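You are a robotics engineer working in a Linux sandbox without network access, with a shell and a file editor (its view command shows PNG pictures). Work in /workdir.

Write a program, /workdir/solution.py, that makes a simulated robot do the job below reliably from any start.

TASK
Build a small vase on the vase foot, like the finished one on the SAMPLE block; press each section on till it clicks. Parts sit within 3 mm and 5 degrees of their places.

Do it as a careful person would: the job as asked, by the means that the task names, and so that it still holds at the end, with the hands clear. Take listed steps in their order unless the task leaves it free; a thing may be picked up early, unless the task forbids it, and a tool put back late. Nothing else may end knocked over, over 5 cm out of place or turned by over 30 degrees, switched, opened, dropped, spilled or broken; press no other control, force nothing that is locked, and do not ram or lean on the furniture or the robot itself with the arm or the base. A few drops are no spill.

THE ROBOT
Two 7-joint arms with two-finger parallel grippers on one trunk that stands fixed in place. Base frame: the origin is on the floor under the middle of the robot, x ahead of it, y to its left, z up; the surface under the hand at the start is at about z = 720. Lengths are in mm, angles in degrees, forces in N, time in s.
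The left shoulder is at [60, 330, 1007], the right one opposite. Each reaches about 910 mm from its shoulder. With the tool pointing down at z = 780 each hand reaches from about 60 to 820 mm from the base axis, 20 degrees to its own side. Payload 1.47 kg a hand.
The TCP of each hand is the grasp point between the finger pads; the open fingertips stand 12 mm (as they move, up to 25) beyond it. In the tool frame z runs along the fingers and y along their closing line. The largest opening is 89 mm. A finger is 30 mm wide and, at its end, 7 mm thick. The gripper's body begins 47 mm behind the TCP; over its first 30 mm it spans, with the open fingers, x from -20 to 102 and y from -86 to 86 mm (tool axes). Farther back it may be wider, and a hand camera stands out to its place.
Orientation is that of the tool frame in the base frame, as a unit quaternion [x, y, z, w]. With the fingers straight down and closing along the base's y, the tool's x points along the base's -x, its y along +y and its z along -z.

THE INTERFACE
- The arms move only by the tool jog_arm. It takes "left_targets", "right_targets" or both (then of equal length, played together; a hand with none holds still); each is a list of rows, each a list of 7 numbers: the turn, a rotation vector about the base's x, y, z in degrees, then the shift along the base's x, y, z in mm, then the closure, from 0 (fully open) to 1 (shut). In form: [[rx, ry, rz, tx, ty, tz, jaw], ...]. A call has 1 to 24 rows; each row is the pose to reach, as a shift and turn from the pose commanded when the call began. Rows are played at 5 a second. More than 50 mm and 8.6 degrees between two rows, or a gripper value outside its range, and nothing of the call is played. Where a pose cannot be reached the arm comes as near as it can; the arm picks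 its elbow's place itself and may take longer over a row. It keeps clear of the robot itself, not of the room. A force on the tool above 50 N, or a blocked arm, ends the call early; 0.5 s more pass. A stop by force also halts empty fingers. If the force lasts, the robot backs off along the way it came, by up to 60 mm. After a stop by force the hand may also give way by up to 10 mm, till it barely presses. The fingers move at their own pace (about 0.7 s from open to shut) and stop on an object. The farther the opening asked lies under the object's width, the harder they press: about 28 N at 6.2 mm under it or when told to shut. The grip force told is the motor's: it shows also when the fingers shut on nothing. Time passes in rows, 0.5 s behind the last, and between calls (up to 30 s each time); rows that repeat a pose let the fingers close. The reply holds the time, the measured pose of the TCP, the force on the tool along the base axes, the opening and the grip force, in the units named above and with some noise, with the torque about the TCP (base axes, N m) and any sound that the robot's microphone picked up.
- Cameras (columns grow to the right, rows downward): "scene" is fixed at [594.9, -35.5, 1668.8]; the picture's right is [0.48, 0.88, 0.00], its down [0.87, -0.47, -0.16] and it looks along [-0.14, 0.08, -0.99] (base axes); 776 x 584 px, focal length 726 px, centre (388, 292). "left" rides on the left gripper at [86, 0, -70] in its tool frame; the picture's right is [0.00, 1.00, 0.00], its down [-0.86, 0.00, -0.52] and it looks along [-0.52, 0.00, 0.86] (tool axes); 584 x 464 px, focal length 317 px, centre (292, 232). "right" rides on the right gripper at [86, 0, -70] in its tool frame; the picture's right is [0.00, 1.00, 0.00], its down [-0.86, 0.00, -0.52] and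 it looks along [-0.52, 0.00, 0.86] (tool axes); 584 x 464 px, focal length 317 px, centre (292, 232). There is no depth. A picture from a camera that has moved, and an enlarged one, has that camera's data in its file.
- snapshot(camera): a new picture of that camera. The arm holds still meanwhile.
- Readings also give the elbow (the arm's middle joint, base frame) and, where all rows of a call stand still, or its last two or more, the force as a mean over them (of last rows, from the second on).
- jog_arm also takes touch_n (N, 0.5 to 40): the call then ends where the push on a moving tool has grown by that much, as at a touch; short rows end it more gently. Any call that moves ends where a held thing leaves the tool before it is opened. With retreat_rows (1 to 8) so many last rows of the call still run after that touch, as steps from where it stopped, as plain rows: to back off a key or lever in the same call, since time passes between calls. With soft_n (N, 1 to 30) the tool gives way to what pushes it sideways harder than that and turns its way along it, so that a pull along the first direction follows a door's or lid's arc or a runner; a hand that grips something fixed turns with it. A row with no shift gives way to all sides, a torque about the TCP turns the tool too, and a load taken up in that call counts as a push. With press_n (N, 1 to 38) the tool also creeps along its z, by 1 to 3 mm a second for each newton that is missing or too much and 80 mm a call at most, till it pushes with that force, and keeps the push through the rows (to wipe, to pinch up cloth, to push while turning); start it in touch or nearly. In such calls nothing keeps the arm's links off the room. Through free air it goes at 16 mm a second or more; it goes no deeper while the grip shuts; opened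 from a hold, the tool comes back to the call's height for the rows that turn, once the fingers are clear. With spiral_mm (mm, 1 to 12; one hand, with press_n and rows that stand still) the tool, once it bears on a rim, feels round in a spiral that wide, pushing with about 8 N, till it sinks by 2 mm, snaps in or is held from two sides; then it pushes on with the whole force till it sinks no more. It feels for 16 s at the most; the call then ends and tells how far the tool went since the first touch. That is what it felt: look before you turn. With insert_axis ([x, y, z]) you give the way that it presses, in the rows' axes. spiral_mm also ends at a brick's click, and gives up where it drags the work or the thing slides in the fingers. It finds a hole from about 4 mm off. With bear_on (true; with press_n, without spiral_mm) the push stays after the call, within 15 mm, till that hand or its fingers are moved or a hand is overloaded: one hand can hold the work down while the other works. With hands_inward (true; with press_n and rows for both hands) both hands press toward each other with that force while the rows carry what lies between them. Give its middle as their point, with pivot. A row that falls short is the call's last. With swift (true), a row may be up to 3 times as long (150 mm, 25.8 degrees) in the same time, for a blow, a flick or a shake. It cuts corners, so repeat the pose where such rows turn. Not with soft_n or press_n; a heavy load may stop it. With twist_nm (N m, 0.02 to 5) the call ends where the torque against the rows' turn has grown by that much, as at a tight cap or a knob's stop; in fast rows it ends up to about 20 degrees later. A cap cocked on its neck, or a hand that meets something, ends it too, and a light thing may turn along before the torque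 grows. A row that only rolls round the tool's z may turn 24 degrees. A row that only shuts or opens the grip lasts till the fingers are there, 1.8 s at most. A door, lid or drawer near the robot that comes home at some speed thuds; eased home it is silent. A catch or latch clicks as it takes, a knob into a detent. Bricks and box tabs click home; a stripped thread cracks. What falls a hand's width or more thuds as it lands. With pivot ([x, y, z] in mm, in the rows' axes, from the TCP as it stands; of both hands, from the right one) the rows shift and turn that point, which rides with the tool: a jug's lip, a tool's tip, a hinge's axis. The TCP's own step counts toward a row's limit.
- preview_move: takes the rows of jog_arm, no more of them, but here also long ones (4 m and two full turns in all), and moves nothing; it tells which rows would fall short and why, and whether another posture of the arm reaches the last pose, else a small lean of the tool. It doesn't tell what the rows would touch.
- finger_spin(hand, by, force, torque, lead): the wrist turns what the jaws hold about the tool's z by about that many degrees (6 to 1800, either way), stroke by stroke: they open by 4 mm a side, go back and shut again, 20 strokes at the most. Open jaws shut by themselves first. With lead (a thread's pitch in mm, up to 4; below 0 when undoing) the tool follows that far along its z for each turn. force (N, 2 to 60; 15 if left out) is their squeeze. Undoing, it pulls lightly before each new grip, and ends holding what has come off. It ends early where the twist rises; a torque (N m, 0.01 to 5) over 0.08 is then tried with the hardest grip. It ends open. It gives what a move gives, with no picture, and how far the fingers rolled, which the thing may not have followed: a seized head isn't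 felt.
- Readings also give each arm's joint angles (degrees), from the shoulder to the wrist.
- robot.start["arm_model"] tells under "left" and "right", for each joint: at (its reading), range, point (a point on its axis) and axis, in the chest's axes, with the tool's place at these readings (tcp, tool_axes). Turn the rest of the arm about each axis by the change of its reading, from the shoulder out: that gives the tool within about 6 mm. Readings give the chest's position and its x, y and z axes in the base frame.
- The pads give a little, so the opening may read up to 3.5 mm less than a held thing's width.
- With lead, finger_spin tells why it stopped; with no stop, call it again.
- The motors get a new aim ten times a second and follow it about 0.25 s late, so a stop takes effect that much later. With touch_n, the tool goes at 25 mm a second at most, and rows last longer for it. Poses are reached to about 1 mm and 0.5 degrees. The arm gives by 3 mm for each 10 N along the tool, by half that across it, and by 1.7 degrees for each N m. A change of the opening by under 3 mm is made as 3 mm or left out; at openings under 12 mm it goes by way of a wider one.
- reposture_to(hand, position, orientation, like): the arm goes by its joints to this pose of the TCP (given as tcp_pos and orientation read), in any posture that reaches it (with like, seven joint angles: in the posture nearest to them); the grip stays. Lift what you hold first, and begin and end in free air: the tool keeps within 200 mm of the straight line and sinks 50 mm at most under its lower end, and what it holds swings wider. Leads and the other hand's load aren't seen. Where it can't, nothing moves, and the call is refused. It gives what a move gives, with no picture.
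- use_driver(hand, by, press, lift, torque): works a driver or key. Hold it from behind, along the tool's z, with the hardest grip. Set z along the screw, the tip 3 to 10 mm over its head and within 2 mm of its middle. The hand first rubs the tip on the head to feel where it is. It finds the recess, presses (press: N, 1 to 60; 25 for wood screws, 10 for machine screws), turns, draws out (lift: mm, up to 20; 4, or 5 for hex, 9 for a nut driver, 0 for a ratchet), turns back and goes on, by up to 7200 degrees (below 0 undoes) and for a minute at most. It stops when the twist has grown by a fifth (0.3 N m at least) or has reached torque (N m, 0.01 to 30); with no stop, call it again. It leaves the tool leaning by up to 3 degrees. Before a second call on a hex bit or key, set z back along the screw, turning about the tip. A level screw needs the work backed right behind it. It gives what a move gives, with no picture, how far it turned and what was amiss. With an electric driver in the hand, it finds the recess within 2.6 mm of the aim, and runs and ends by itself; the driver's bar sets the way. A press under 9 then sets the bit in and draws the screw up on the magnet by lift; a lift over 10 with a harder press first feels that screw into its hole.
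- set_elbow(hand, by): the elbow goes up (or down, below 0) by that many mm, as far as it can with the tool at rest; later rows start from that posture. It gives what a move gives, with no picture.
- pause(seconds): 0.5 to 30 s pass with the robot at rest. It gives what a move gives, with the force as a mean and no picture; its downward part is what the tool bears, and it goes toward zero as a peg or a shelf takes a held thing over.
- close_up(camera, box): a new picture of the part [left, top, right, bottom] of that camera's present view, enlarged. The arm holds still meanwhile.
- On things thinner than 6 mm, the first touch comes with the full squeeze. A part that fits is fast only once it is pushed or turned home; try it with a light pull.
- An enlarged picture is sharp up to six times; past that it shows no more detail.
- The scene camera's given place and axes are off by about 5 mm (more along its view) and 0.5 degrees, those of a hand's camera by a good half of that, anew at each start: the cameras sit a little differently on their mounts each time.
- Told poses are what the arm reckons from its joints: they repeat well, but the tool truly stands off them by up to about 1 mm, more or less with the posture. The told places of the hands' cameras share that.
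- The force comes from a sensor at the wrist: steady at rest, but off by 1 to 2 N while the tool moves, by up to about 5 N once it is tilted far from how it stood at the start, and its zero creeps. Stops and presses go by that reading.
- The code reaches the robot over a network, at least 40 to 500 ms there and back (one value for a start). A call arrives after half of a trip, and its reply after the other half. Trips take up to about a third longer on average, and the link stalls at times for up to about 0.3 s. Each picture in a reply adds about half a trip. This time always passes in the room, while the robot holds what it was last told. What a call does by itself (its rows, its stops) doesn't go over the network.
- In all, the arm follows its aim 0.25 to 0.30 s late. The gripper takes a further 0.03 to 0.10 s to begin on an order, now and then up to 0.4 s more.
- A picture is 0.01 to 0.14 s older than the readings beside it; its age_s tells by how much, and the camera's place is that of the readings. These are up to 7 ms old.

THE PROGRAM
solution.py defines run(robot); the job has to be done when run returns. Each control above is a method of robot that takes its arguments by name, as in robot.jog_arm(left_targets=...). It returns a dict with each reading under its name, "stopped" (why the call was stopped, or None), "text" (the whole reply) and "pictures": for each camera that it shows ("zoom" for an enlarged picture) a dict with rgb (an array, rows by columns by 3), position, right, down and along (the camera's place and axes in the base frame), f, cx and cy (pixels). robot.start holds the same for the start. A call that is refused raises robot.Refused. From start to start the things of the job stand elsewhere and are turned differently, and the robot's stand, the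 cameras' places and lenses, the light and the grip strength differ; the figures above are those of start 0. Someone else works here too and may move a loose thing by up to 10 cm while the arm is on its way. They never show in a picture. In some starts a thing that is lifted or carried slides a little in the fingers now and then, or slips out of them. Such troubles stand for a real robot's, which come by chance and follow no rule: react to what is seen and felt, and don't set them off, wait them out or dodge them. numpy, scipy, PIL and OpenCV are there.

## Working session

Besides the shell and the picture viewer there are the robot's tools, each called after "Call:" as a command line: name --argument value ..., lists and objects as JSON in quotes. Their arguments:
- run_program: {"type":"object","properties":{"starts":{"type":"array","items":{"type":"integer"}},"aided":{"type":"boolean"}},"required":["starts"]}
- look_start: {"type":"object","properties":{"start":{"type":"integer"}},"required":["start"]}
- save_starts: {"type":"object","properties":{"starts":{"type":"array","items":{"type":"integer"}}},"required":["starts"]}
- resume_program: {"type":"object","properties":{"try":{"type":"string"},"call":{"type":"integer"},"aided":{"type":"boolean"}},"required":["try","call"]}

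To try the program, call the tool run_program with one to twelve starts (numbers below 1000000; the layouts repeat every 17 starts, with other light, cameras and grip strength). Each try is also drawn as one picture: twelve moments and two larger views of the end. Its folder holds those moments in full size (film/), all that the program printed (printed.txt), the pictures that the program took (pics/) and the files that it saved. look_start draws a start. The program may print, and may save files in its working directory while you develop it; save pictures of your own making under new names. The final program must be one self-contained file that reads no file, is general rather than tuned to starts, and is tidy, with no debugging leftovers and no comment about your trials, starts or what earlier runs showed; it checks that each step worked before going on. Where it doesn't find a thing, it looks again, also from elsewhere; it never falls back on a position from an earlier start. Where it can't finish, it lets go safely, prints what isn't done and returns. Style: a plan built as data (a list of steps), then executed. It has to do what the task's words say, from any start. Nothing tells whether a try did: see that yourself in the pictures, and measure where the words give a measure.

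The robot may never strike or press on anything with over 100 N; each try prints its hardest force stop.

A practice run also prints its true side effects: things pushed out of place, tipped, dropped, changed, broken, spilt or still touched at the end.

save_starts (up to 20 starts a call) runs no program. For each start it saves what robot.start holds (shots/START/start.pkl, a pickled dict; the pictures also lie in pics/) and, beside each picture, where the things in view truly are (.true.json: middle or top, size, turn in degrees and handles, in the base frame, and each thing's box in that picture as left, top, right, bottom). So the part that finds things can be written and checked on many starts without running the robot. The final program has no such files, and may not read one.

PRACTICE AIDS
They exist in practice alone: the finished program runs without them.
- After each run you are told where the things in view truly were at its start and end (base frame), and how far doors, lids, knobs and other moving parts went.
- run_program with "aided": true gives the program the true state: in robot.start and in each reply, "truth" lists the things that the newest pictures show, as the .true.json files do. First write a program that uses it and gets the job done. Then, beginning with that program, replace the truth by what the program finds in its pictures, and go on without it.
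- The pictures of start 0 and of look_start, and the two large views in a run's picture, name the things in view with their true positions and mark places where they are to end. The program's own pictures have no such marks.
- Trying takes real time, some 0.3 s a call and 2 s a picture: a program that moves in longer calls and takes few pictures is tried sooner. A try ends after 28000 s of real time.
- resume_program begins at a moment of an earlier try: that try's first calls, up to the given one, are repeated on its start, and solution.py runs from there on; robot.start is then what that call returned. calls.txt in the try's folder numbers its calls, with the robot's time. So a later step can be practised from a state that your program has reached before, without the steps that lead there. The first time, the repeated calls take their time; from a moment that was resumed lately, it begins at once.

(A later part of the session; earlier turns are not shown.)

View /workdir/v/a.png

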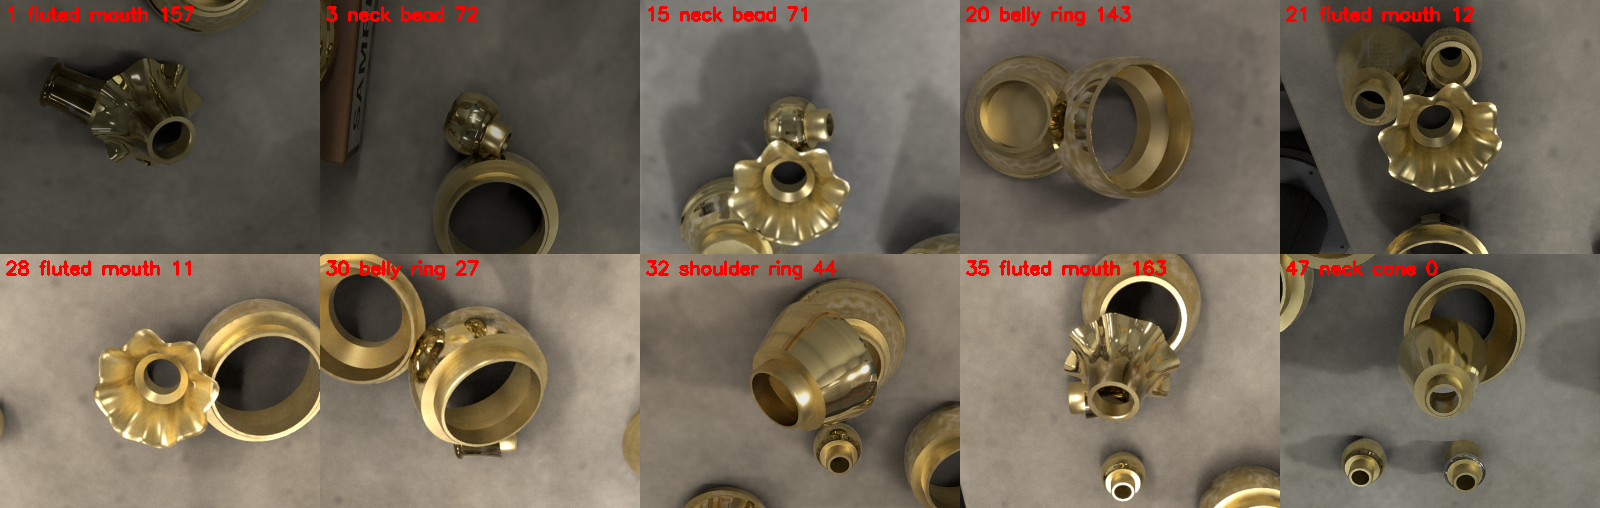

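```bash
cd /workdir && wc -l src/*.py dev/*.py && cat src/10_head.py src/20_shapes.py
```

```text
    64 src/10_head.py
   201 src/20_shapes.py
   224 src/25_motion.py
   251 src/30_vision.py
   219 src/35_survey.py
   146 src/50_arm.py
   202 src/60_grips.py
   472 src/70_skills.py
    64 dev/base.py
    16 dev/col.py
     8 dev/drops.py
    21 dev/e1.py
    13 dev/e2.py
    18 dev/e3.py
    35 dev/e4.py
    26 dev/e5.py
    50 dev/e6.py
    19 dev/e7.py
    55 dev/geo.py
    31 dev/geo2.py
    20 dev/geo3.py
    50 dev/geo4.py
    17 dev/kin.py
    23 dev/lay.py
    18 dev/lib.py
    38 dev/log.py
   295 dev/m.py
    20 dev/mc.py
    44 dev/mc1.py
    22 dev/show3.py
    20 dev/t1.py
     8 dev/t2.py
    54 dev/t3.py
    12 dev/t4.py
    11 dev/t5.py
     6 dev/t6.py
     7 dev/t7.py
    20 dev/x1.py
     6 dev/x2.py
    33 dev/x3.py
    21 dev/x4.py
    13 dev/x5.py
    50 dev/x6.py
  2943 total
"""Builds the small brass vase on its foot, section by section.

Lengths are in mm, angles in degrees, forces in N.  A hand pose is the array
(x, y, z, yaw, tilt): the camera side of the hand faces the azimuth `yaw`, the
fingers lean that way by `tilt`, and their closing line stays level.
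"""
from copy import copy
from dataclasses import dataclass, field
from functools import cache, cached_property

import cv2
import numpy as np
from scipy import ndimage
from scipy.optimize import least_squares
from scipy.sparse import csr_matrix
from scipy.sparse.csgraph import dijkstra
from scipy.spatial import ConvexHull
from scipy.spatial.transform import Rotation

TABLE_Z = 720.0
UP = np.array([0.0, 0.0, 1.0])


class Trouble(Exception):
    """A step did not work out; the message says what was seen or felt."""


def unit(v):
    return v / np.maximum(np.linalg.norm(v, axis=-1, keepdims=True), 1e-9)


def wrap(angle):
    return (angle + 180.0) % 360.0 - 180.0


def heading(yaw):
    """Level unit vector(s) at an azimuth."""
    a = np.radians(yaw)
    return np.stack([np.cos(a), np.sin(a), np.zeros_like(a)], -1)


def azimuth(v):
    return np.degrees(np.arctan2(v[..., 1], v[..., 0]))


def angle_between(a, b):
    return np.degrees(np.arccos(np.clip(np.sum(a * b, -1), -1.0, 1.0)))


def apart(one, other):
    """The level distance between two points."""
    return np.linalg.norm(one[..., :2] - other[..., :2], axis=-1)


def disc(radius):
    return cv2.getStructuringElement(cv2.MORPH_ELLIPSE, (2 * round(radius) + 1,) * 2)


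def frame_about(axis):
    """A right-handed frame with that axis as its third column."""
    first = unit(np.cross(axis, UP if abs(axis[2]) < 0.9 else [0.0, 1.0, 0.0]))
    return np.stack([first, np.cross(axis, first), axis], 1)


# ---------------------------------------------------------------------------
# The parts, as solids of revolution
# ---------------------------------------------------------------------------

SPIGOT_LENGTH, JOINT_GAP = 8.0, 0.15
FLUTED, TRIM, SMOOTH, FAINT, PLAIN, SHARP = -1.0, -0.5, 0.0, 0.4, 1.0, 2.0


class Shape:
    """A turned part.

    `outer` runs up its outside and `inner` down its inside, as rows of (radius, height, look), where
    the look tells how clearly that circle shows in a picture.  A part does not rest on its trim.
    """

    def __init__(self, name, outer, inner):
        self.name = name
        rows = np.array([*outer, *inner], float)
        self.outline, self.looks = rows[:, :2], rows[:, 2]
        self.outer = self.outline[:len(outer)]
        self.outer_rows, self.inner_rows = rows[:len(outer)], rows[len(outer):]
        self.radius, self.height = self.outer.max(0)
        self.seat, self.spigot = self.height - SPIGOT_LENGTH, self.outer[-2, 0]
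        sides = np.roll(self.outline, -1, 0) - self.outline
        self.normals = unit(np.stack([sides[:, 1], -sides[:, 0]], 1))
        solid = np.zeros((int(self.height * 10) + 21, int(self.radius * 10) + 21), np.uint8)
        cv2.fillPoly(solid, [np.round(self.outline * 10 + [0, 10]).astype(np.int32)], 1)
        self.solid = cv2.erode(solid, np.ones((5, 5), np.uint8)).astype(bool)

    @cached_property
    def rests(self):
        """The ways it can rest on a table, upright first: (elevation of its axis, height of its middle)."""
        rows, columns = np.nonzero(self.solid)
        weight_at = np.array([0.0, np.average(rows / 10 - 1, weights=columns)])
        bearing = self.outer[self.outer_rows[:, 2] != TRIM]
        outside = np.concatenate([bearing, bearing * [-1, 1]])
        hull = outside[ConvexHull(outside).vertices]
        rests = []
        for low, high in zip(hull, np.roll(hull, -1, 0)):
            side = unit(high - low)
            normal = np.array([side[1], -side[0]])
            if normal[0] > -0.01 and (low - weight_at) @ side < 0.5 and (high - weight_at) @ side > -0.5:
                rests.append((np.degrees(np.arcsin(-normal[1])), (low - [0, self.height / 2]) @ normal))
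        return sorted(rests, reverse=True)

    def hides(self, points, eye):
        """Which points the part hides from the eye; all are in the part's frame."""
        toward, extent = unit(eye - points), np.hypot(self.radius, self.height / 2)
        first = np.maximum(np.sum((UP * self.height / 2 - points) * toward, 1, keepdims=True) - extent, 0.6)
        steps = np.linspace(0, 2 * extent, min(int(3 * extent), 200), dtype=np.float32)[:, None]
        rays = (points + toward * first)[:, None].astype(np.float32) + toward[:, None].astype(np.float32) * steps
        rows = np.clip(rays[..., 2] * 10 + 10.5, 0, self.solid.shape[0] - 1).astype(int)
        columns = np.clip(np.hypot(rays[..., 0], rays[..., 1]) * 10 + 0.5, 0, self.solid.shape[1] - 1).astype(int)
        return self.solid[rows, columns].any(1)

    def edges(self, eye, spacing):
        """The creases and contours seen from the eye, in the part's frame: (points, tangents, weights)."""
        reach, bearing = np.hypot(eye[0], eye[1]), np.arctan2(eye[1], eye[0])
        rows = []
        for k, (r, z) in enumerate(self.outline):
            if r > 0 and self.looks[k] != FLUTED:
                turn = np.linspace(0, 2 * np.pi, int(2 * np.pi * r / spacing) + 1)[:-1]
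                below, above = (n[0] * (reach * np.cos(turn - bearing) - r) + n[1] * (eye[2] - z) > 0
                                for n in (self.normals[k - 1], self.normals[k]))
                contour = (below != above) & (k < len(self.outer))
                weight = np.maximum(self.looks[k] * (below | above), PLAIN * contour)
                rows.append(np.broadcast_arrays(turn, r, z, 0.0, 1.0, 0.0, weight))
        for k, (low, high) in enumerate(zip(self.outer, self.outer[1:])):
            n = self.normals[k]
            excess = low[0] * n[0] - n[1] * (eye[2] - low[1])
            if abs(excess) < abs(n[0] * reach) and self.looks[k + 1] != FLUTED:
                count = max(round(np.linalg.norm(high - low) / spacing), 1)
                share = (np.arange(count) + 0.5) / count
                r, z = (low + (high - low) * share[:, None]).T
                for turn in bearing + np.arccos(excess / (n[0] * reach)) * np.array([-1, 1]):
                    rows.append(np.broadcast_arrays(turn, r, z, -n[1], 0.0, n[0], PLAIN))
        turn, r, z, outward, around, upward, weights = np.concatenate(rows, 1)
        c, s = np.cos(turn), np.sin(turn)
        points = np.stack([r * c, r * s, z], 1)
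        tangents = np.stack([outward * c - around * s, outward * s + around * c, upward], 1)
        seen = weights > 0
        seen[seen] = ~self.hides(points[seen], eye)
        return points[seen], tangents[seen], weights[seen]


def section(name, body, spigot, inside):
    """A part whose body ends in a flat seat and a chamfered spigot of that radius."""
    seat = body[-1][1]
    top = seat + SPIGOT_LENGTH
    return Shape(name, body + [(spigot, seat, FAINT), (spigot, top - 1.25, FAINT), (spigot - 0.8, top, PLAIN)],
                 [(inside[0][0], top, SHARP)] + inside)


FOOT = section("vase foot",
               [(28.4, 0, PLAIN), (28.8, 5.2, FAINT), (27.1, 7.1, FAINT), (24.3, 10.4, SMOOTH), (18.6, 25.8, PLAIN)],
               15.85, [(13.74, 24.2, FAINT), (0, 24.2, SMOOTH), (0, 0, SMOOTH)])
CUP = section("lower belly cup",
              [(18.55, 0, PLAIN), (18.9, 5.9, SMOOTH), (22.2, 11, SMOOTH), (27.75, 23.05, PLAIN)],
              25.0, [(22.95, 16.8, PLAIN), (16.1, 8.6, PLAIN), (16.1, 0, PLAIN)])
BELLY = section("belly ring",
                [(27.75, 0, PLAIN), (29.35, 8.3, SMOOTH), (29.4, 15.7, SMOOTH), (28.85, 23.7, PLAIN)],
                23.65, [(21.6, 14, SMOOTH), (25.35, 8.7, SMOOTH), (25.35, 0, PLAIN)])
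SHOULDER = section("shoulder ring",
                   [(28.75, 0, PLAIN), (25.4, 10.4, SMOOTH), (20.55, 23.85, PLAIN)],
                   14.97, [(12.92, 22, PLAIN), (24.2, 8.7, FAINT), (24.2, 0, PLAIN)])
CONE = section("neck cone",
               [(20.5, 0, PLAIN), (15.5, 16, SMOOTH), (11.87, 32.6, PLAIN)],
               7.57, [(5.5, 18.5, SMOOTH), (15.3, 8.7, FAINT), (15.3, 0, PLAIN)])
COLLAR = section("neck collar",
                 [(11.93, 0, PLAIN), (10.1, 13.2, SMOOTH), (11.5, 14.1, TRIM), (11.65, 15.9, TRIM),
                  (11.13, 16.8, TRIM), (9.83, 17.55, PLAIN)],
                 7.24, [(5.1, 11.3, SMOOTH), (7.85, 8.7, FAINT), (7.85, 0, PLAIN)])
BEAD = section("neck bead",
               [(9.75, 0, PLAIN), (10.3, 1.4, SMOOTH), (11.75, 4.7, SMOOTH), (12.6, 8.7, SMOOTH),
                (11.7, 13.7, SMOOTH), (10.3, 16.5, SMOOTH), (9.55, 17.75, PLAIN)],
               6.8, [(4.75, 12, SMOOTH), (7.55, 8.7, FAINT), (7.55, 0, PLAIN)])
THROAT = section("throat tube",
                 [(9.1, 0, PLAIN), (10.35, 1.1, TRIM), (10.6, 2.05, TRIM), (10.2, 2.7, TRIM),
                  (8.8, 3.4, FAINT), (9.27, 13, SMOOTH), (10.8, 22.65, PLAIN)],
                 8.15, [(6.25, 9.5, SMOOTH), (7.1, 8.7, SMOOTH), (7.1, 0, PLAIN)])
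MOUTH = Shape("fluted mouth",
              [(10.76, 0, PLAIN), (12.25, 8, SMOOTH), (14.8, 16, SMOOTH), (19, 22, FLUTED), (25, 27, FLUTED)],
              [(19, 23, FLUTED), (14.2, 16.5, FLUTED), (11.86, 11.45, SHARP), (8.45, 8.8, SHARP), (8.7, 0, PLAIN)])
SECTIONS = [FOOT, CUP, BELLY, SHOULDER, CONE, COLLAR, BEAD, THROAT, MOUTH]
LEVELS = np.cumsum([0.0] + [shape.seat + JOINT_GAP for shape in SECTIONS[:-1]])


@cache
def vase(count):
    """The shape of the first sections, pressed together."""
    top = count - 1
    outer = [SECTIONS[k].outer_rows[:None if k == top else -3] + [0, LEVELS[k], 0] for k in range(count)]
    inner = [SECTIONS[k].inner_rows[:-1 if k else None] * [1, 1, k == top] + [0, LEVELS[k], 0] for k in range(count)]
    return Shape("vase", np.concatenate(outer), np.concatenate(inner[::-1]))


@dataclass
class Part:
    """A shape somewhere: `base` is the middle of its underside and `axis` points to its top."""
    shape: Shape
    base: np.ndarray
    axis: np.ndarray = field(default_factory=UP.copy)

    @property
    def frame(self):
        return frame_about(self.axis)

    @property
    def middle(self):
        return self.at(self.shape.height / 2)

    @property
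    def top(self):
        return self.at(self.shape.height)

    @property
    def lean(self):
        return angle_between(self.axis, UP)

    def at(self, height):
        return self.base + self.axis * height

    def moved(self, shift, turn=(0.0, 0.0, 0.0)):
        """The part shifted, and turned about its middle by a rotation vector."""
        axis = Rotation.from_rotvec(turn, degrees=True).apply(self.axis)
        return Part(self.shape, self.middle + shift - axis * self.shape.height / 2, axis)

    def skin(self):
        """Points all over the outside."""
        r, z = self.shape.outer.T[..., None, None]
        return (self.base + (r * heading(np.arange(0.0, 360, 15)) + z * UP) @ self.frame.T).reshape(-1, 3)

    def seen_from(self, position, axes):
        """The part in the frame of a tool; `carried_to` is the way back."""
        return Part(self.shape, (self.base - position) @ axes, self.axis @ axes)

    def carried_to(self, position, axes):
        return Part(self.shape, position + axes @ self.base, axes @ self.axis)

    def column(self, margin=0.0):
        """The upright cylinder around it: (x, y, radius, top)."""
        skin = self.skin()
        return [*self.middle[:2], np.linalg.norm((skin - self.middle)[:, :2], axis=1).max() + margin, skin[:, 2].max()]

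    def hides(self, points, eye):
        return self.shape.hides((points - self.base) @ self.frame, (eye - self.base) @ self.frame)


def head_of(part):
    """The uppermost section of a part, which may be a stack of them."""
    count = next((k for k in range(1, len(SECTIONS) + 1) if part.shape is vase(k)), 0)
    return Part(SECTIONS[count - 1], part.at(LEVELS[count - 1]), part.axis) if count else part


def resting(shape, place, rest, direction=0.0):
    """A part on the table with its middle over `place` and, unless upright, its top toward that azimuth."""
    elevation, height = rest
    axis = heading(direction) * np.cos(np.radians(elevation)) + UP * np.sin(np.radians(elevation))
    return Part(shape, np.array([*place[:2], TABLE_Z + height]) - axis * shape.height / 2, axis)
```

```bash
cd /workdir && cat src/25_motion.py src/30_vision.py
```

```text
# ---------------------------------------------------------------------------
# Reach, clearance and routes
# ---------------------------------------------------------------------------

SIDES = {"left": 1.0, "right": -1.0}
MAX_OPENING = 88.9
PAD_HALF_WIDTH = 16.0
UPPER_ARM, FOREARM, FOREARM_CRANK = 297.7, 351.2, np.radians(12.75)
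WRIST_OFFSET, TOOL_LENGTH = 76.0, 246.8
CLUTTER_TOP, TRAVEL_HEIGHT = TABLE_Z + 32.0, 52.0
MAP_CORNER, MAP_CELL, MAP_CELLS = np.array([-200.0, -900.0]), 3.0, (500, 600)


def shoulder_of(side):
    return np.array([60.0, 330.0 * SIDES[side], 1007.0])


def parking_pose(side):
    return np.array([120.0, 640.0 * SIDES[side], 1100.0, 79.0 * SIDES[side], 0.0])


def tool_axes(poses):
    """The tool's x, y and z as the columns of one matrix per pose."""
    out = heading(poses[..., 3])
    tilt = np.radians(poses[..., 4])[..., None]
    x = out * np.cos(tilt) + UP * np.sin(tilt)
    z = out * np.sin(tilt) - UP * np.cos(tilt)
    return np.stack([x, np.cross(z, x), z], -1)


def shifted(poses, by):
    out = np.array(poses, float)
    out[..., :3] += by
    return out


def finger_tip(opening):
    """How far the fingertips stand beyond the TCP; the linkage swings them out as they close."""
    return np.sqrt(55.0 ** 2 - (opening / 2 - 9.0) ** 2) - 29.74


def posture(side, poses):
    """The elbow-up posture at each pose: (strain, points along the links).

    The strain is 0 for an easy pose and passes 1 where a joint nears a limit, the wrist would flip or the
    hand would meet the robot.
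    """
    shoulder, axes = shoulder_of(side), tool_axes(poses)
    x, z = axes[..., 0], axes[..., 2]
    back = poses[:, :3] - TOOL_LENGTH * z
    outward = heading(azimuth(poses[:, :3] - shoulder))
    offset = unit(np.cross(z, np.cross(UP, outward)))
    for _ in range(6):
        wrist = back - WRIST_OFFSET * offset
        span = np.linalg.norm(wrist - shoulder, axis=1, keepdims=True)
        line = (wrist - shoulder) / span
        normal = unit(np.cross(UP, line))
        along = np.clip((UPPER_ARM ** 2 - FOREARM ** 2 + span ** 2) / (2 * span), -UPPER_ARM, UPPER_ARM)
        elbow = shoulder + line * along + np.cross(line, normal) * np.sqrt(UPPER_ARM ** 2 - along ** 2)
        bone = unit(wrist - elbow)
        forearm = bone * np.cos(FOREARM_CRANK) + np.cross(normal, bone) * np.sin(FOREARM_CRANK)
        offset = unit(forearm - z * np.sum(forearm * z, 1, keepdims=True))
    bend = angle_between(forearm, z)
    twist = angle_between(unit(np.cross(forearm, z)), normal)
    turn = poses[:, 3] - azimuth(outward)
    roll = np.degrees(np.arctan2(np.sum(np.cross(x, offset) * z, 1), np.sum(x * offset, 1)))
    roll = turn + wrap(roll - turn)
    beside = apart(wrist, shoulder)
    from_other = apart(np.stack([back, poses[:, :3]]), shoulder * [1, -1, 1]).min(0)
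    strain = np.max([(span[:, 0] - 590) / 50, (260 - beside) / 90, (35 - bend) / 23, (bend - 120) / 30,
                     (twist - 55) / 85, (np.abs(roll) - 80) / 125, (290 - from_other) / 80, (110 - back[:, 0]) / 70,
                     np.zeros(len(poses))], 0)
    steps = np.linspace(0, 1, 8)[None, :, None]
    links = np.concatenate([back[:, None] + (wrist - back)[:, None] * steps[:, 3::3],
                            wrist[:, None] + (elbow - wrist)[:, None] * steps], 1)
    return strain, links


def hand_spheres(opening):
    """Rows of (x, y, z, radius) in the tool frame that enclose the hand, with room to spare."""
    tip, half = finger_tip(opening), opening / 2
    knuckle = np.interp(opening, [0, 27, 58, 89], [52, 65, 77, 86])
    knuckle_z = np.interp(opening, [0, 27, 58, 89], [-39, -44, -53, -66])
    rows = []
    for s in (-1, 1):
        rows += [(x, s * (half + 3.5), tip - z, 4.5) for x in (-12.5, -6, 0, 6, 12.5) for z in (4, 12, 22, 33)]
        rows += [(x, s * (half + 9), tip - z, 6) for x in (-5, 5) for z in (14, 24, 34)]
        rows += [(0, s * (half + 10), tip - 44, 17), (0, s * (knuckle - 8), knuckle_z, 17),
                 (0, s * (half + knuckle) / 2, (tip - 44 + knuckle_z) / 2, 17)]
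    rows += [(x, y, -60, 20) for x in (-8, 18) for y in (-38, -13, 13, 38)]
    rows += [(x, y, z, 32) for x in (-7, 11) for y in (-26, 0, 26) for z in (-90, -125)]
    rows += [(-43, y, z, 22) for y in (-7, 7) for z in (-92, -108)]
    rows += [(93, 0, -81, 26), (70, 0, -98, 14), (52, 0, -110, 14)]
    rows += [(0, 0, z, 56) for z in (-165, -205, -250)]
    return np.array(rows, float)


def map_cells(points):
    cells = np.clip(np.round((points[..., :2] - MAP_CORNER) / MAP_CELL), 0, np.array(MAP_CELLS) - 1).astype(int)
    return cells[..., 0], cells[..., 1]


@dataclass
class Obstacles:
    """What a hand has to mind."""
    columns: np.ndarray    # upright cylinders, as rows of (x, y, radius, top)
    clutter: np.ndarray    # per cell of the table, the distance to low clutter
    places: np.ndarray     # where sections have stood, which is surely on the table
    snags: list            # hand poses at which a grip has failed

    @cached_property
    def hazard(self):
        """Per cell: whether a part falling there might land on something, or miss the table."""
        safe = np.zeros(MAP_CELLS, np.uint8)
        cv2.fillConvexPoly(safe, cv2.convexHull(np.stack(map_cells(self.places)[::-1], 1).astype(np.int32)), 1)
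        safe = cv2.dilate(safe, disc(15 / MAP_CELL))
        for column in self.columns:
            cv2.circle(safe, [int(k) for k in map_cells(column)[::-1]], round((column[2] + 25) / MAP_CELL), 0, -1)
        return (safe == 0) | (self.clutter < 25)

    def check(self, side, poses, spheres):
        """Per pose of a hand made of these spheres: (strain, least gap to anything, height over the table).

        The clutter is known less surely than the columns, so it narrows a gap but never quite shuts it.
        """
        strain, links = posture(side, poses)
        centres = poses[:, None, :3] + np.einsum("nij,kj->nki", tool_axes(poses), spheres[:, :3])
        centres = np.concatenate([centres, links], 1)
        radii = np.concatenate([spheres[:, 3], np.full(links.shape[1], 70.0)])

        def gap_to(aside, top):
            above = centres[..., 2] - top
            apart = np.where((aside > 0) & (above > 0), np.hypot(aside, above), np.maximum(aside, above))
            return (apart - radii).min(1)

        gap = 5 * np.logaddexp(0, np.clip(gap_to(self.clutter[map_cells(centres)], CLUTTER_TOP), -20, 60) / 5) - 3
        for x, y, radius, top in self.columns:
            gap = np.minimum(gap, gap_to(np.hypot(centres[..., 0] - x, centres[..., 1] - y) - radius, top))
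        return strain, gap, (centres[..., 2] - radii).min(1) - TABLE_Z

    def cost(self, side, poses, spheres):
        """How awkward each pose is; infinite where it is out of reach or uses up all the room to spare."""
        strain, gap, height = self.check(side, poses, spheres)
        cost = 3 * strain ** 2 + strain + (np.clip(25 - gap, 0, 25) / 12) ** 2 + np.interp(gap, [-4.5, 0, 3], [20, 5, 0])
        return np.where((strain < 1) & (gap > -4.5) & (height > -2), cost, np.inf)


def between(start, goal, step, turn):
    """Poses from after `start` to `goal`, no more than `step` and `turn` apart."""
    change = goal - start
    count = max(np.linalg.norm(change[:3]) / step, np.linalg.norm(change[3:]) / turn, 1)
    return start + change * np.linspace(0, 1, int(np.ceil(count)) + 1)[1:, None]


def way_points(side, start, goal, count, rng):
    """Poses scattered about the arc around the shoulder from start to goal, and above and behind both ends."""
    shoulder, ends = shoulder_of(side), np.array([start, goal])
    bearings = azimuth(ends[:, :3] - shoulder)
    polar = np.column_stack([apart(ends, shoulder), bearings, ends[:, 2], ends[:, 3] - bearings, ends[:, 4]])
    share = np.clip(rng.uniform(-0.25, 1.25, (count, 1)), 0, 1)
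    share = np.where(rng.random((count, 1)) < 0.3, rng.random((count, 5)), share)
    points = polar[0] + share * (polar[1] - polar[0])
    points += rng.random((count, 1)) ** 2 * rng.normal([-50, 0, 0, 0, 0], [120, 12, 0, 50, 20], (count, 5))
    kind = rng.integers(3, size=count)
    points[:, 2] = np.where(kind, ends[:, 2].min(), points[:, 2]) + rng.exponential(np.array([25, 20, 120])[kind])
    points = np.minimum(points, [polar[:, 0].max() + 60, np.inf, 1100, np.inf, np.inf])
    places = shoulder[:2] + points[:, :1] * heading(points[:, 1])[:, :2]
    near_ends = [shifted(end, way * length) for end in ends for way in (UP, -tool_axes(end)[:, 2])
                 for length in (15, 30, 60, 100, 160, 230)]
    return np.vstack([near_ends, np.column_stack([places, points[:, 2], points[:, 3] + points[:, 1], points[:, 4]])])


def cheapest_chain(nodes, neighbours, leg_cost, leg_is_clear):
    """The nodes along the cheapest clear way from the first to the last, going from neighbour to neighbour, or None."""
    distances = np.linalg.norm(nodes[:, None] - nodes, axis=2)
    near = (distances > 0) & (distances <= np.sort(distances, 1)[:, [min(neighbours, len(nodes) - 1)]])
    a, b = np.nonzero(near | near.T)
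    graph, checked = csr_matrix((leg_cost(nodes[a], nodes[b]), (a, b)), near.shape), set()
    while True:
        previous, chain = dijkstra(graph, indices=0, return_predecessors=True)[1], [len(nodes) - 1]
        while chain[0] > 0:
            chain.insert(0, previous[chain[0]])
        legs = set(zip(chain, chain[1:])) - checked
        if chain[0] < 0 or not legs:
            return None if chain[0] < 0 else nodes[chain]
        checked |= legs
        for a, b in legs:
            if not leg_is_clear(nodes[a], nodes[b]):
                graph[a, b] = graph[b, a] = np.inf


def find_route(side, start, goal, spheres, obstacles, laden, rng):
    """A chain of straight moves from start to goal that is in reach and clear, or None.

    A laden hand keeps low and over the bare table where it can.
    """
    ends = np.array([start, goal])
    end_strain, end_gap, end_height = obstacles.check(side, ends, spheres)

    def clear(poses):
        strain, gap, height = obstacles.check(side, poses, spheres)
        from_ends = np.linalg.norm(poses[:, None] - ends, axis=2)
        return ((strain <= max(1.0, end_strain.max() + 0.05))
                & (gap >= np.minimum(15.0, (end_gap - 1.5 + 0.1 * np.maximum(from_ends - 30, 0)).min(1)))
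                & (height >= np.minimum(TRAVEL_HEIGHT - 4, (end_height - 2.5 + 0.25 * from_ends).min(1))))

    def leg_is_clear(one, other):
        return clear(between(one, other, 10, 4)).all()

    def leg_cost(one, other):
        passed = np.linspace(one, other, 9)
        risk = np.maximum(passed[..., 2] - ends[:, 2].min(), 0) / 60 + 4 * obstacles.hazard[map_cells(passed)]
        return 10 + np.linalg.norm(other - one, axis=1) + laden * apart(one, other) * risk.mean(0)

    if not (laden and apart(start, goal) > 120) and leg_is_clear(start, goal):
        return goal[None]
    for count in (300, 1000):
        nodes = way_points(side, start, goal, 2 * count, rng)
        chain = cheapest_chain(np.vstack([start, nodes[clear(nodes)][:count], goal]), 16, leg_cost, leg_is_clear)
        if chain is not None:
            return cheapest_chain(chain, len(chain), leg_cost, leg_is_clear)[1:]
    return None


# ---------------------------------------------------------------------------
# Finding parts in pictures by their edges
# ---------------------------------------------------------------------------

class View:
    """A picture, the camera's place (`eye`) and axes, and a point at the distance that matters."""

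    def __init__(self, picture, eye, axes, focus):
        self.rgb = np.asarray(picture["rgb"], np.float32)
        self.f, self.centre = picture["f"], np.array([picture["cx"], picture["cy"]]) - 0.5
        self.size = np.array(self.rgb.shape[1::-1])
        self.eye, self.axes = eye, axes
        self.scale = self.f / ((focus - eye) @ axes[:, 2])
        self.screens = []
        self.fields = {}

    def remounted(self, mount):
        """The view with its camera shifted and turned by `mount`, in the camera's own axes."""
        view = copy(self)
        view.eye = self.eye + self.axes @ mount[:3]
        view.axes = self.axes @ Rotation.from_rotvec(mount[3:], degrees=True).as_matrix()
        return view

    def project(self, points):
        seen = (points - self.eye) @ self.axes
        return self.centre + self.f * seen[..., :2] / seen[..., 2:]

    def cast(self, pixels, through, normal=UP):
        """Where the rays of pixels meet a plane."""
        rays = (pixels - self.centre) / self.f @ self.axes[:, :2].T + self.axes[:, 2]
        return self.eye + rays * ((through - self.eye) @ normal / (rays @ normal))[..., None]

    def levelled(self, part, height):
        """The part, moved along the line of sight until its middle is at that height."""
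        return part.moved(self.cast(self.project(part.middle), height * UP) - part.middle)

    def shrunk(self, shrink):
        return cv2.resize(self.rgb, None, fx=shrink, fy=shrink, interpolation=cv2.INTER_AREA)

    def edge_field(self, shrink):
        """Per pixel of the shrunk picture: how clear an edge is there, as a vector at twice its normal's angle."""
        if shrink not in self.fields:
            red, green, blue = cv2.split(np.log(self.shrunk(shrink) + 0.5 * self.rgb.mean()))
            image = cv2.GaussianBlur(cv2.merge([(red + green + blue) / 3, red + green - 2 * blue]), (0, 0), 1.1)
            gx, gy = cv2.Sobel(image, -1, 1, 0) / 8, cv2.Sobel(image, -1, 0, 1) / 8
            doubled = np.stack([(gx * gx - gy * gy).sum(2), 2 * (gx * gy).sum(2)], 2)
            doubled /= cv2.dilate((gx * gx + gy * gy).sum(2), np.ones((5, 5), np.uint8))[..., None] + 0.02 ** 2
            self.fields[shrink] = doubled - 0.7 * cv2.GaussianBlur(doubled, (0, 0), 4.0)
        return self.fields[shrink]

    @cached_property
    def tints(self):
        """How much redder and how much yellower than the table around it each pixel is."""
        red, green, blue = cv2.split(np.log(cv2.GaussianBlur(self.rgb, (0, 0), 1.0) + 12))
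        tints = []
        for tint in (red - green, green - blue):
            coarse = cv2.resize(tint, None, fx=0.2 / self.scale, fy=0.2 / self.scale, interpolation=cv2.INTER_AREA)
            table = ndimage.median_filter(coarse, footprint=np.tile([[1, 0], [0, 0]], (20, 20)), mode="reflect")
            tints.append(tint - cv2.resize(table, tuple(self.size.tolist())))
        return tints

    @cached_property
    def brass(self):
        red, yellow = self.tints
        return (yellow > 0.16) & (red < 0.45 * yellow + 0.01)

    @cached_property
    def wood(self):
        red, yellow = self.tints
        return (red > 0.13) & (red > 0.6 * yellow)

    @cached_property
    def brass_field(self):
        """1 on brass, 0 off it, and in between on glare next to it."""
        glare = (self.rgb[..., :2].min(2) > 235) & (ndimage.maximum_filter(self.brass, round(16 * self.scale)) > 0)
        return np.maximum(self.brass, 0.7 * glare).astype(np.float32)

    def edges_of(self, part, spacing=0.8):
        """The part's edges that show in this view: (points, normals in the picture, weights)."""
        frame = part.frame
        points, tangents, weights = part.shape.edges((self.eye - part.base) @ frame, spacing)
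        points, tangents = part.base + points @ frame.T, tangents @ frame.T
        along = self.project(points + 0.01 * tangents) - self.project(points)
        weights = weights * np.minimum(np.linalg.norm(along, axis=1) / (0.01 * self.scale), 1)
        seen = (np.abs(self.project(points) - self.size / 2) < self.size / 2 - 3).all(1)
        for screen in self.screens:
            seen[seen] = ~screen.hides(points[seen], self.eye)
        return points[seen], (unit(along) @ [[0, -1], [1, 0]])[seen], weights[seen]

    def edge_strength(self, pixels, normals, shrink):
        at = (pixels[..., ::-1] + 0.5) * shrink - 0.5
        field_, doubled = self.edge_field(shrink), doubled_angle(normals)
        return sum(ndimage.map_coordinates(field_[..., k], np.moveaxis(at, -1, 0), order=1) * doubled[..., k]
                   for k in range(2))

    def shrink_to(self, pixels_per_mm):
        return min(1.0, pixels_per_mm / self.scale)


def doubled_angle(normals):
    x, y = normals[..., 0], normals[..., 1]
    return np.stack([x * x - y * y, 2 * x * y], -1)


def covered(view, part, to_canvas=np.asarray, size=None):
    """The mask of a part's outline in a view, or on a canvas of that size."""
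    rings = np.round(to_canvas(view.project(part.skin()))).astype(np.int32).reshape(len(part.shape.outer), -1, 2)
    mask = np.zeros((view.size if size is None else size)[::-1], np.uint8)
    for pair in zip(rings, rings[1:]):
        cv2.fillConvexPoly(mask, cv2.convexHull(np.concatenate(pair)), 1)
    return mask


def silhouette(view, part, to_canvas, size, rim):
    """Weights that sum brass on a part's outside against brass in a band of width `rim` around it."""
    inside = covered(view, part, to_canvas, size)
    distance = cv2.distanceTransform(1 - inside, cv2.DIST_L2, 3)
    around = (distance > 1) & (distance <= rim)
    if part.shape.outer_rows[-1, 2] != FLUTED:
        cv2.fillConvexPoly(inside, np.round(to_canvas(view.project(part.skin()[-24:]))).astype(np.int32), 0)
    return inside / max(inside.sum(), 1) - around / max(around.sum(), 1)


def match(view, part, reach, alone=True, normal=UP):
    """Slides a part over the picture, in a plane and by up to `reach`: (score, the part where it fits best).

    Edges count, and for a part that is `alone` also its patch of brass.
    """
    shrink = view.shrink_to(2.5)
    points, normals, weights = view.edges_of(part, 1.0)
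    if weights.sum() < 10:
        return 0.0, part
    rim, room = (int(length * view.scale * shrink) + 1 for length in (3.0, reach))
    outline = (view.project(part.skin()) + 0.5) * shrink - 0.5
    corner = np.floor(outline.min(0)) - rim
    size = (np.ceil(outline.max(0)) + rim + 1 - corner).astype(int)

    def to_canvas(pixels):
        return (pixels + 0.5) * shrink - 0.5 - corner

    def scores(image, pattern):
        window = cv2.warpAffine(image, np.hstack([np.eye(2), (room - corner)[:, None]]),
                                tuple((size + 2 * room).tolist()), flags=cv2.INTER_NEAREST)
        return cv2.matchTemplate(window, pattern.astype(np.float32), cv2.TM_CCORR)

    pattern = np.zeros((*size[::-1], 2))
    cells = np.round(to_canvas(view.project(points))).astype(int)
    np.add.at(pattern, (cells[:, 1], cells[:, 0]), doubled_angle(normals) * weights[:, None] / weights.sum())
    score = scores(view.edge_field(shrink), pattern)
    if alone:
        brass = cv2.resize(view.brass_field, None, fx=shrink, fy=shrink, interpolation=cv2.INTER_AREA)
        score += 0.4 * scores(brass, silhouette(view, part, to_canvas, size, rim))
    _, score, _, best = cv2.minMaxLoc(score)
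    place = view.cast(view.project(part.middle) + (np.array(best) - room) / shrink, part.middle, normal)
    return score, part.moved(place - part.middle)


def snap_edges(view, part, reach):
    """Pairs a part's edge points with the picture's edges nearby: (points, normals, pixels, weights in 1/mm)."""
    points, normals, weights = view.edges_of(part)
    pixels, shrink = view.project(points), view.shrink_to(min(3.0 / reach, 7.0))
    offsets = np.linspace(-1, 1, 21) * max(reach * view.scale, 1.5)
    strength = view.edge_strength(pixels[:, None] + normals[:, None] * offsets[:, None], normals[:, None], shrink)
    best = (strength * (1 - 0.3 * np.linspace(-1, 1, 21) ** 2)).argmax(1)
    peak = strength[np.arange(len(best)), best]
    around = np.maximum(strength - 0.7 * peak[:, None], 0) * (np.abs(np.arange(21) - best[:, None]) < 5)
    offset = around @ offsets / (around.sum(1) + 1e-9)
    weights = np.sqrt(weights * np.clip(peak - 0.1, 0, 1) * (best > 0) * (best < 20)) / view.scale
    return points, normals, pixels + normals * offset[:, None], weights


def clarity(view, part):
    """How well the picture bears out a part's edges, from 0 to about 0.7."""
    points, normals, weights = view.edges_of(part)
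    pixels = view.project(points)[:, None] + normals[:, None] * np.array([-0.6, 0, 0.6])[:, None]
    strength = view.edge_strength(pixels, normals[:, None], view.shrink_to(5.0)).max(1)
    return strength @ weights / (weights.sum() + 5)


def refine(views, parts, slack, reaches=(1.0, 0.6, 0.4), frame=np.eye(3)):
    """Fits one part to the edges in all views, given where it roughly shows in each.

    `slack` tells how far the first of these may be off: three shifts and three turns, along the columns of `frame`.
    """
    start, change = parts[0], np.zeros(6)

    def placed(change):
        return start.moved(frame @ (change * slack)[:3], frame @ (change * slack)[3:])

    def misses(change):
        fitted, rows = placed(change), [0.3 * change]
        for view, part, (points, normals, pixels, weights) in zip(views, parts, pairs):
            points = points - part.middle
            points = fitted.middle + points + np.cross(np.cross(part.axis, fitted.axis), points)
            rows.append(np.sum((view.project(points) - pixels) * normals, 1) * weights)
        return np.concatenate(rows)

    for reach in reaches:
        pairs = [snap_edges(view, part, reach) for view, part in zip(views, parts)]
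        change = least_squares(misses, change, loss="soft_l1", f_scale=0.1, max_nfev=10).x
        parts = [placed(change)] * len(views)
    return parts[0]


def fit_mount(views, parts, height):
    """From views of one upright part at that height, each fitted alone: (the camera's error on its mount, the part)."""
    pairs = [snap_edges(view, part, 0.4) for view, part in zip(views, parts)]
    start = np.array([0, 0, 0, 0, 0, 0, *np.median([part.base for part in parts], 0)[:2], height])

    def misses(guess):
        return np.concatenate([
            np.sum((view.remounted(guess[:6]).project(points - part.base + guess[6:]) - pixels) * normals, 1)
            * weights * np.sqrt(100 / len(weights))
            for view, part, (points, normals, pixels, weights) in zip(views, parts, pairs)]
            + [(guess - start) / [3, 3, 3, 0.35, 0.35, 0.35, 20, 20, 0.4]])

    best = least_squares(misses, start).x
    return best[:6], Part(parts[0].shape, best[6:])


class Camera:
    """A camera that stands fixed."""

    def __init__(self, robot, name):
        self.robot, self.name = robot, name
        self.lens = robot.start["pictures"][name]

    def view_of(self, picture, focus):
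        return View(picture, np.array(picture["position"], float), camera_axes(picture), focus)

    def foreseen(self, focus):
        """What the whole picture covers now, without taking one."""
        return self.view_of(self.lens, focus)

    def overview(self):
        picture = self.robot.snapshot(camera=self.name)["pictures"][self.name]
        return self.view_of(picture, self.foreseen(UP).cast(np.array([picture["cx"], picture["cy"]]), TABLE_Z * UP))

    def close_up(self, focus, span):
        """An enlarged picture, about `span` mm high around a point."""
        whole = self.foreseen(focus)
        half = whole.size * np.clip(span * whole.scale / whole.size[1], 1 / 6, 1) / 2
        middle = np.clip(whole.project(focus), half, whole.size - half)
        box = np.round([*(middle - half), *(middle + half)]).astype(int).tolist()
        return self.view_of(self.robot.close_up(camera=self.name, box=box)["pictures"]["zoom"], focus)


def camera_axes(picture):
    return np.array([picture["right"], picture["down"], picture["along"]], float).T
```

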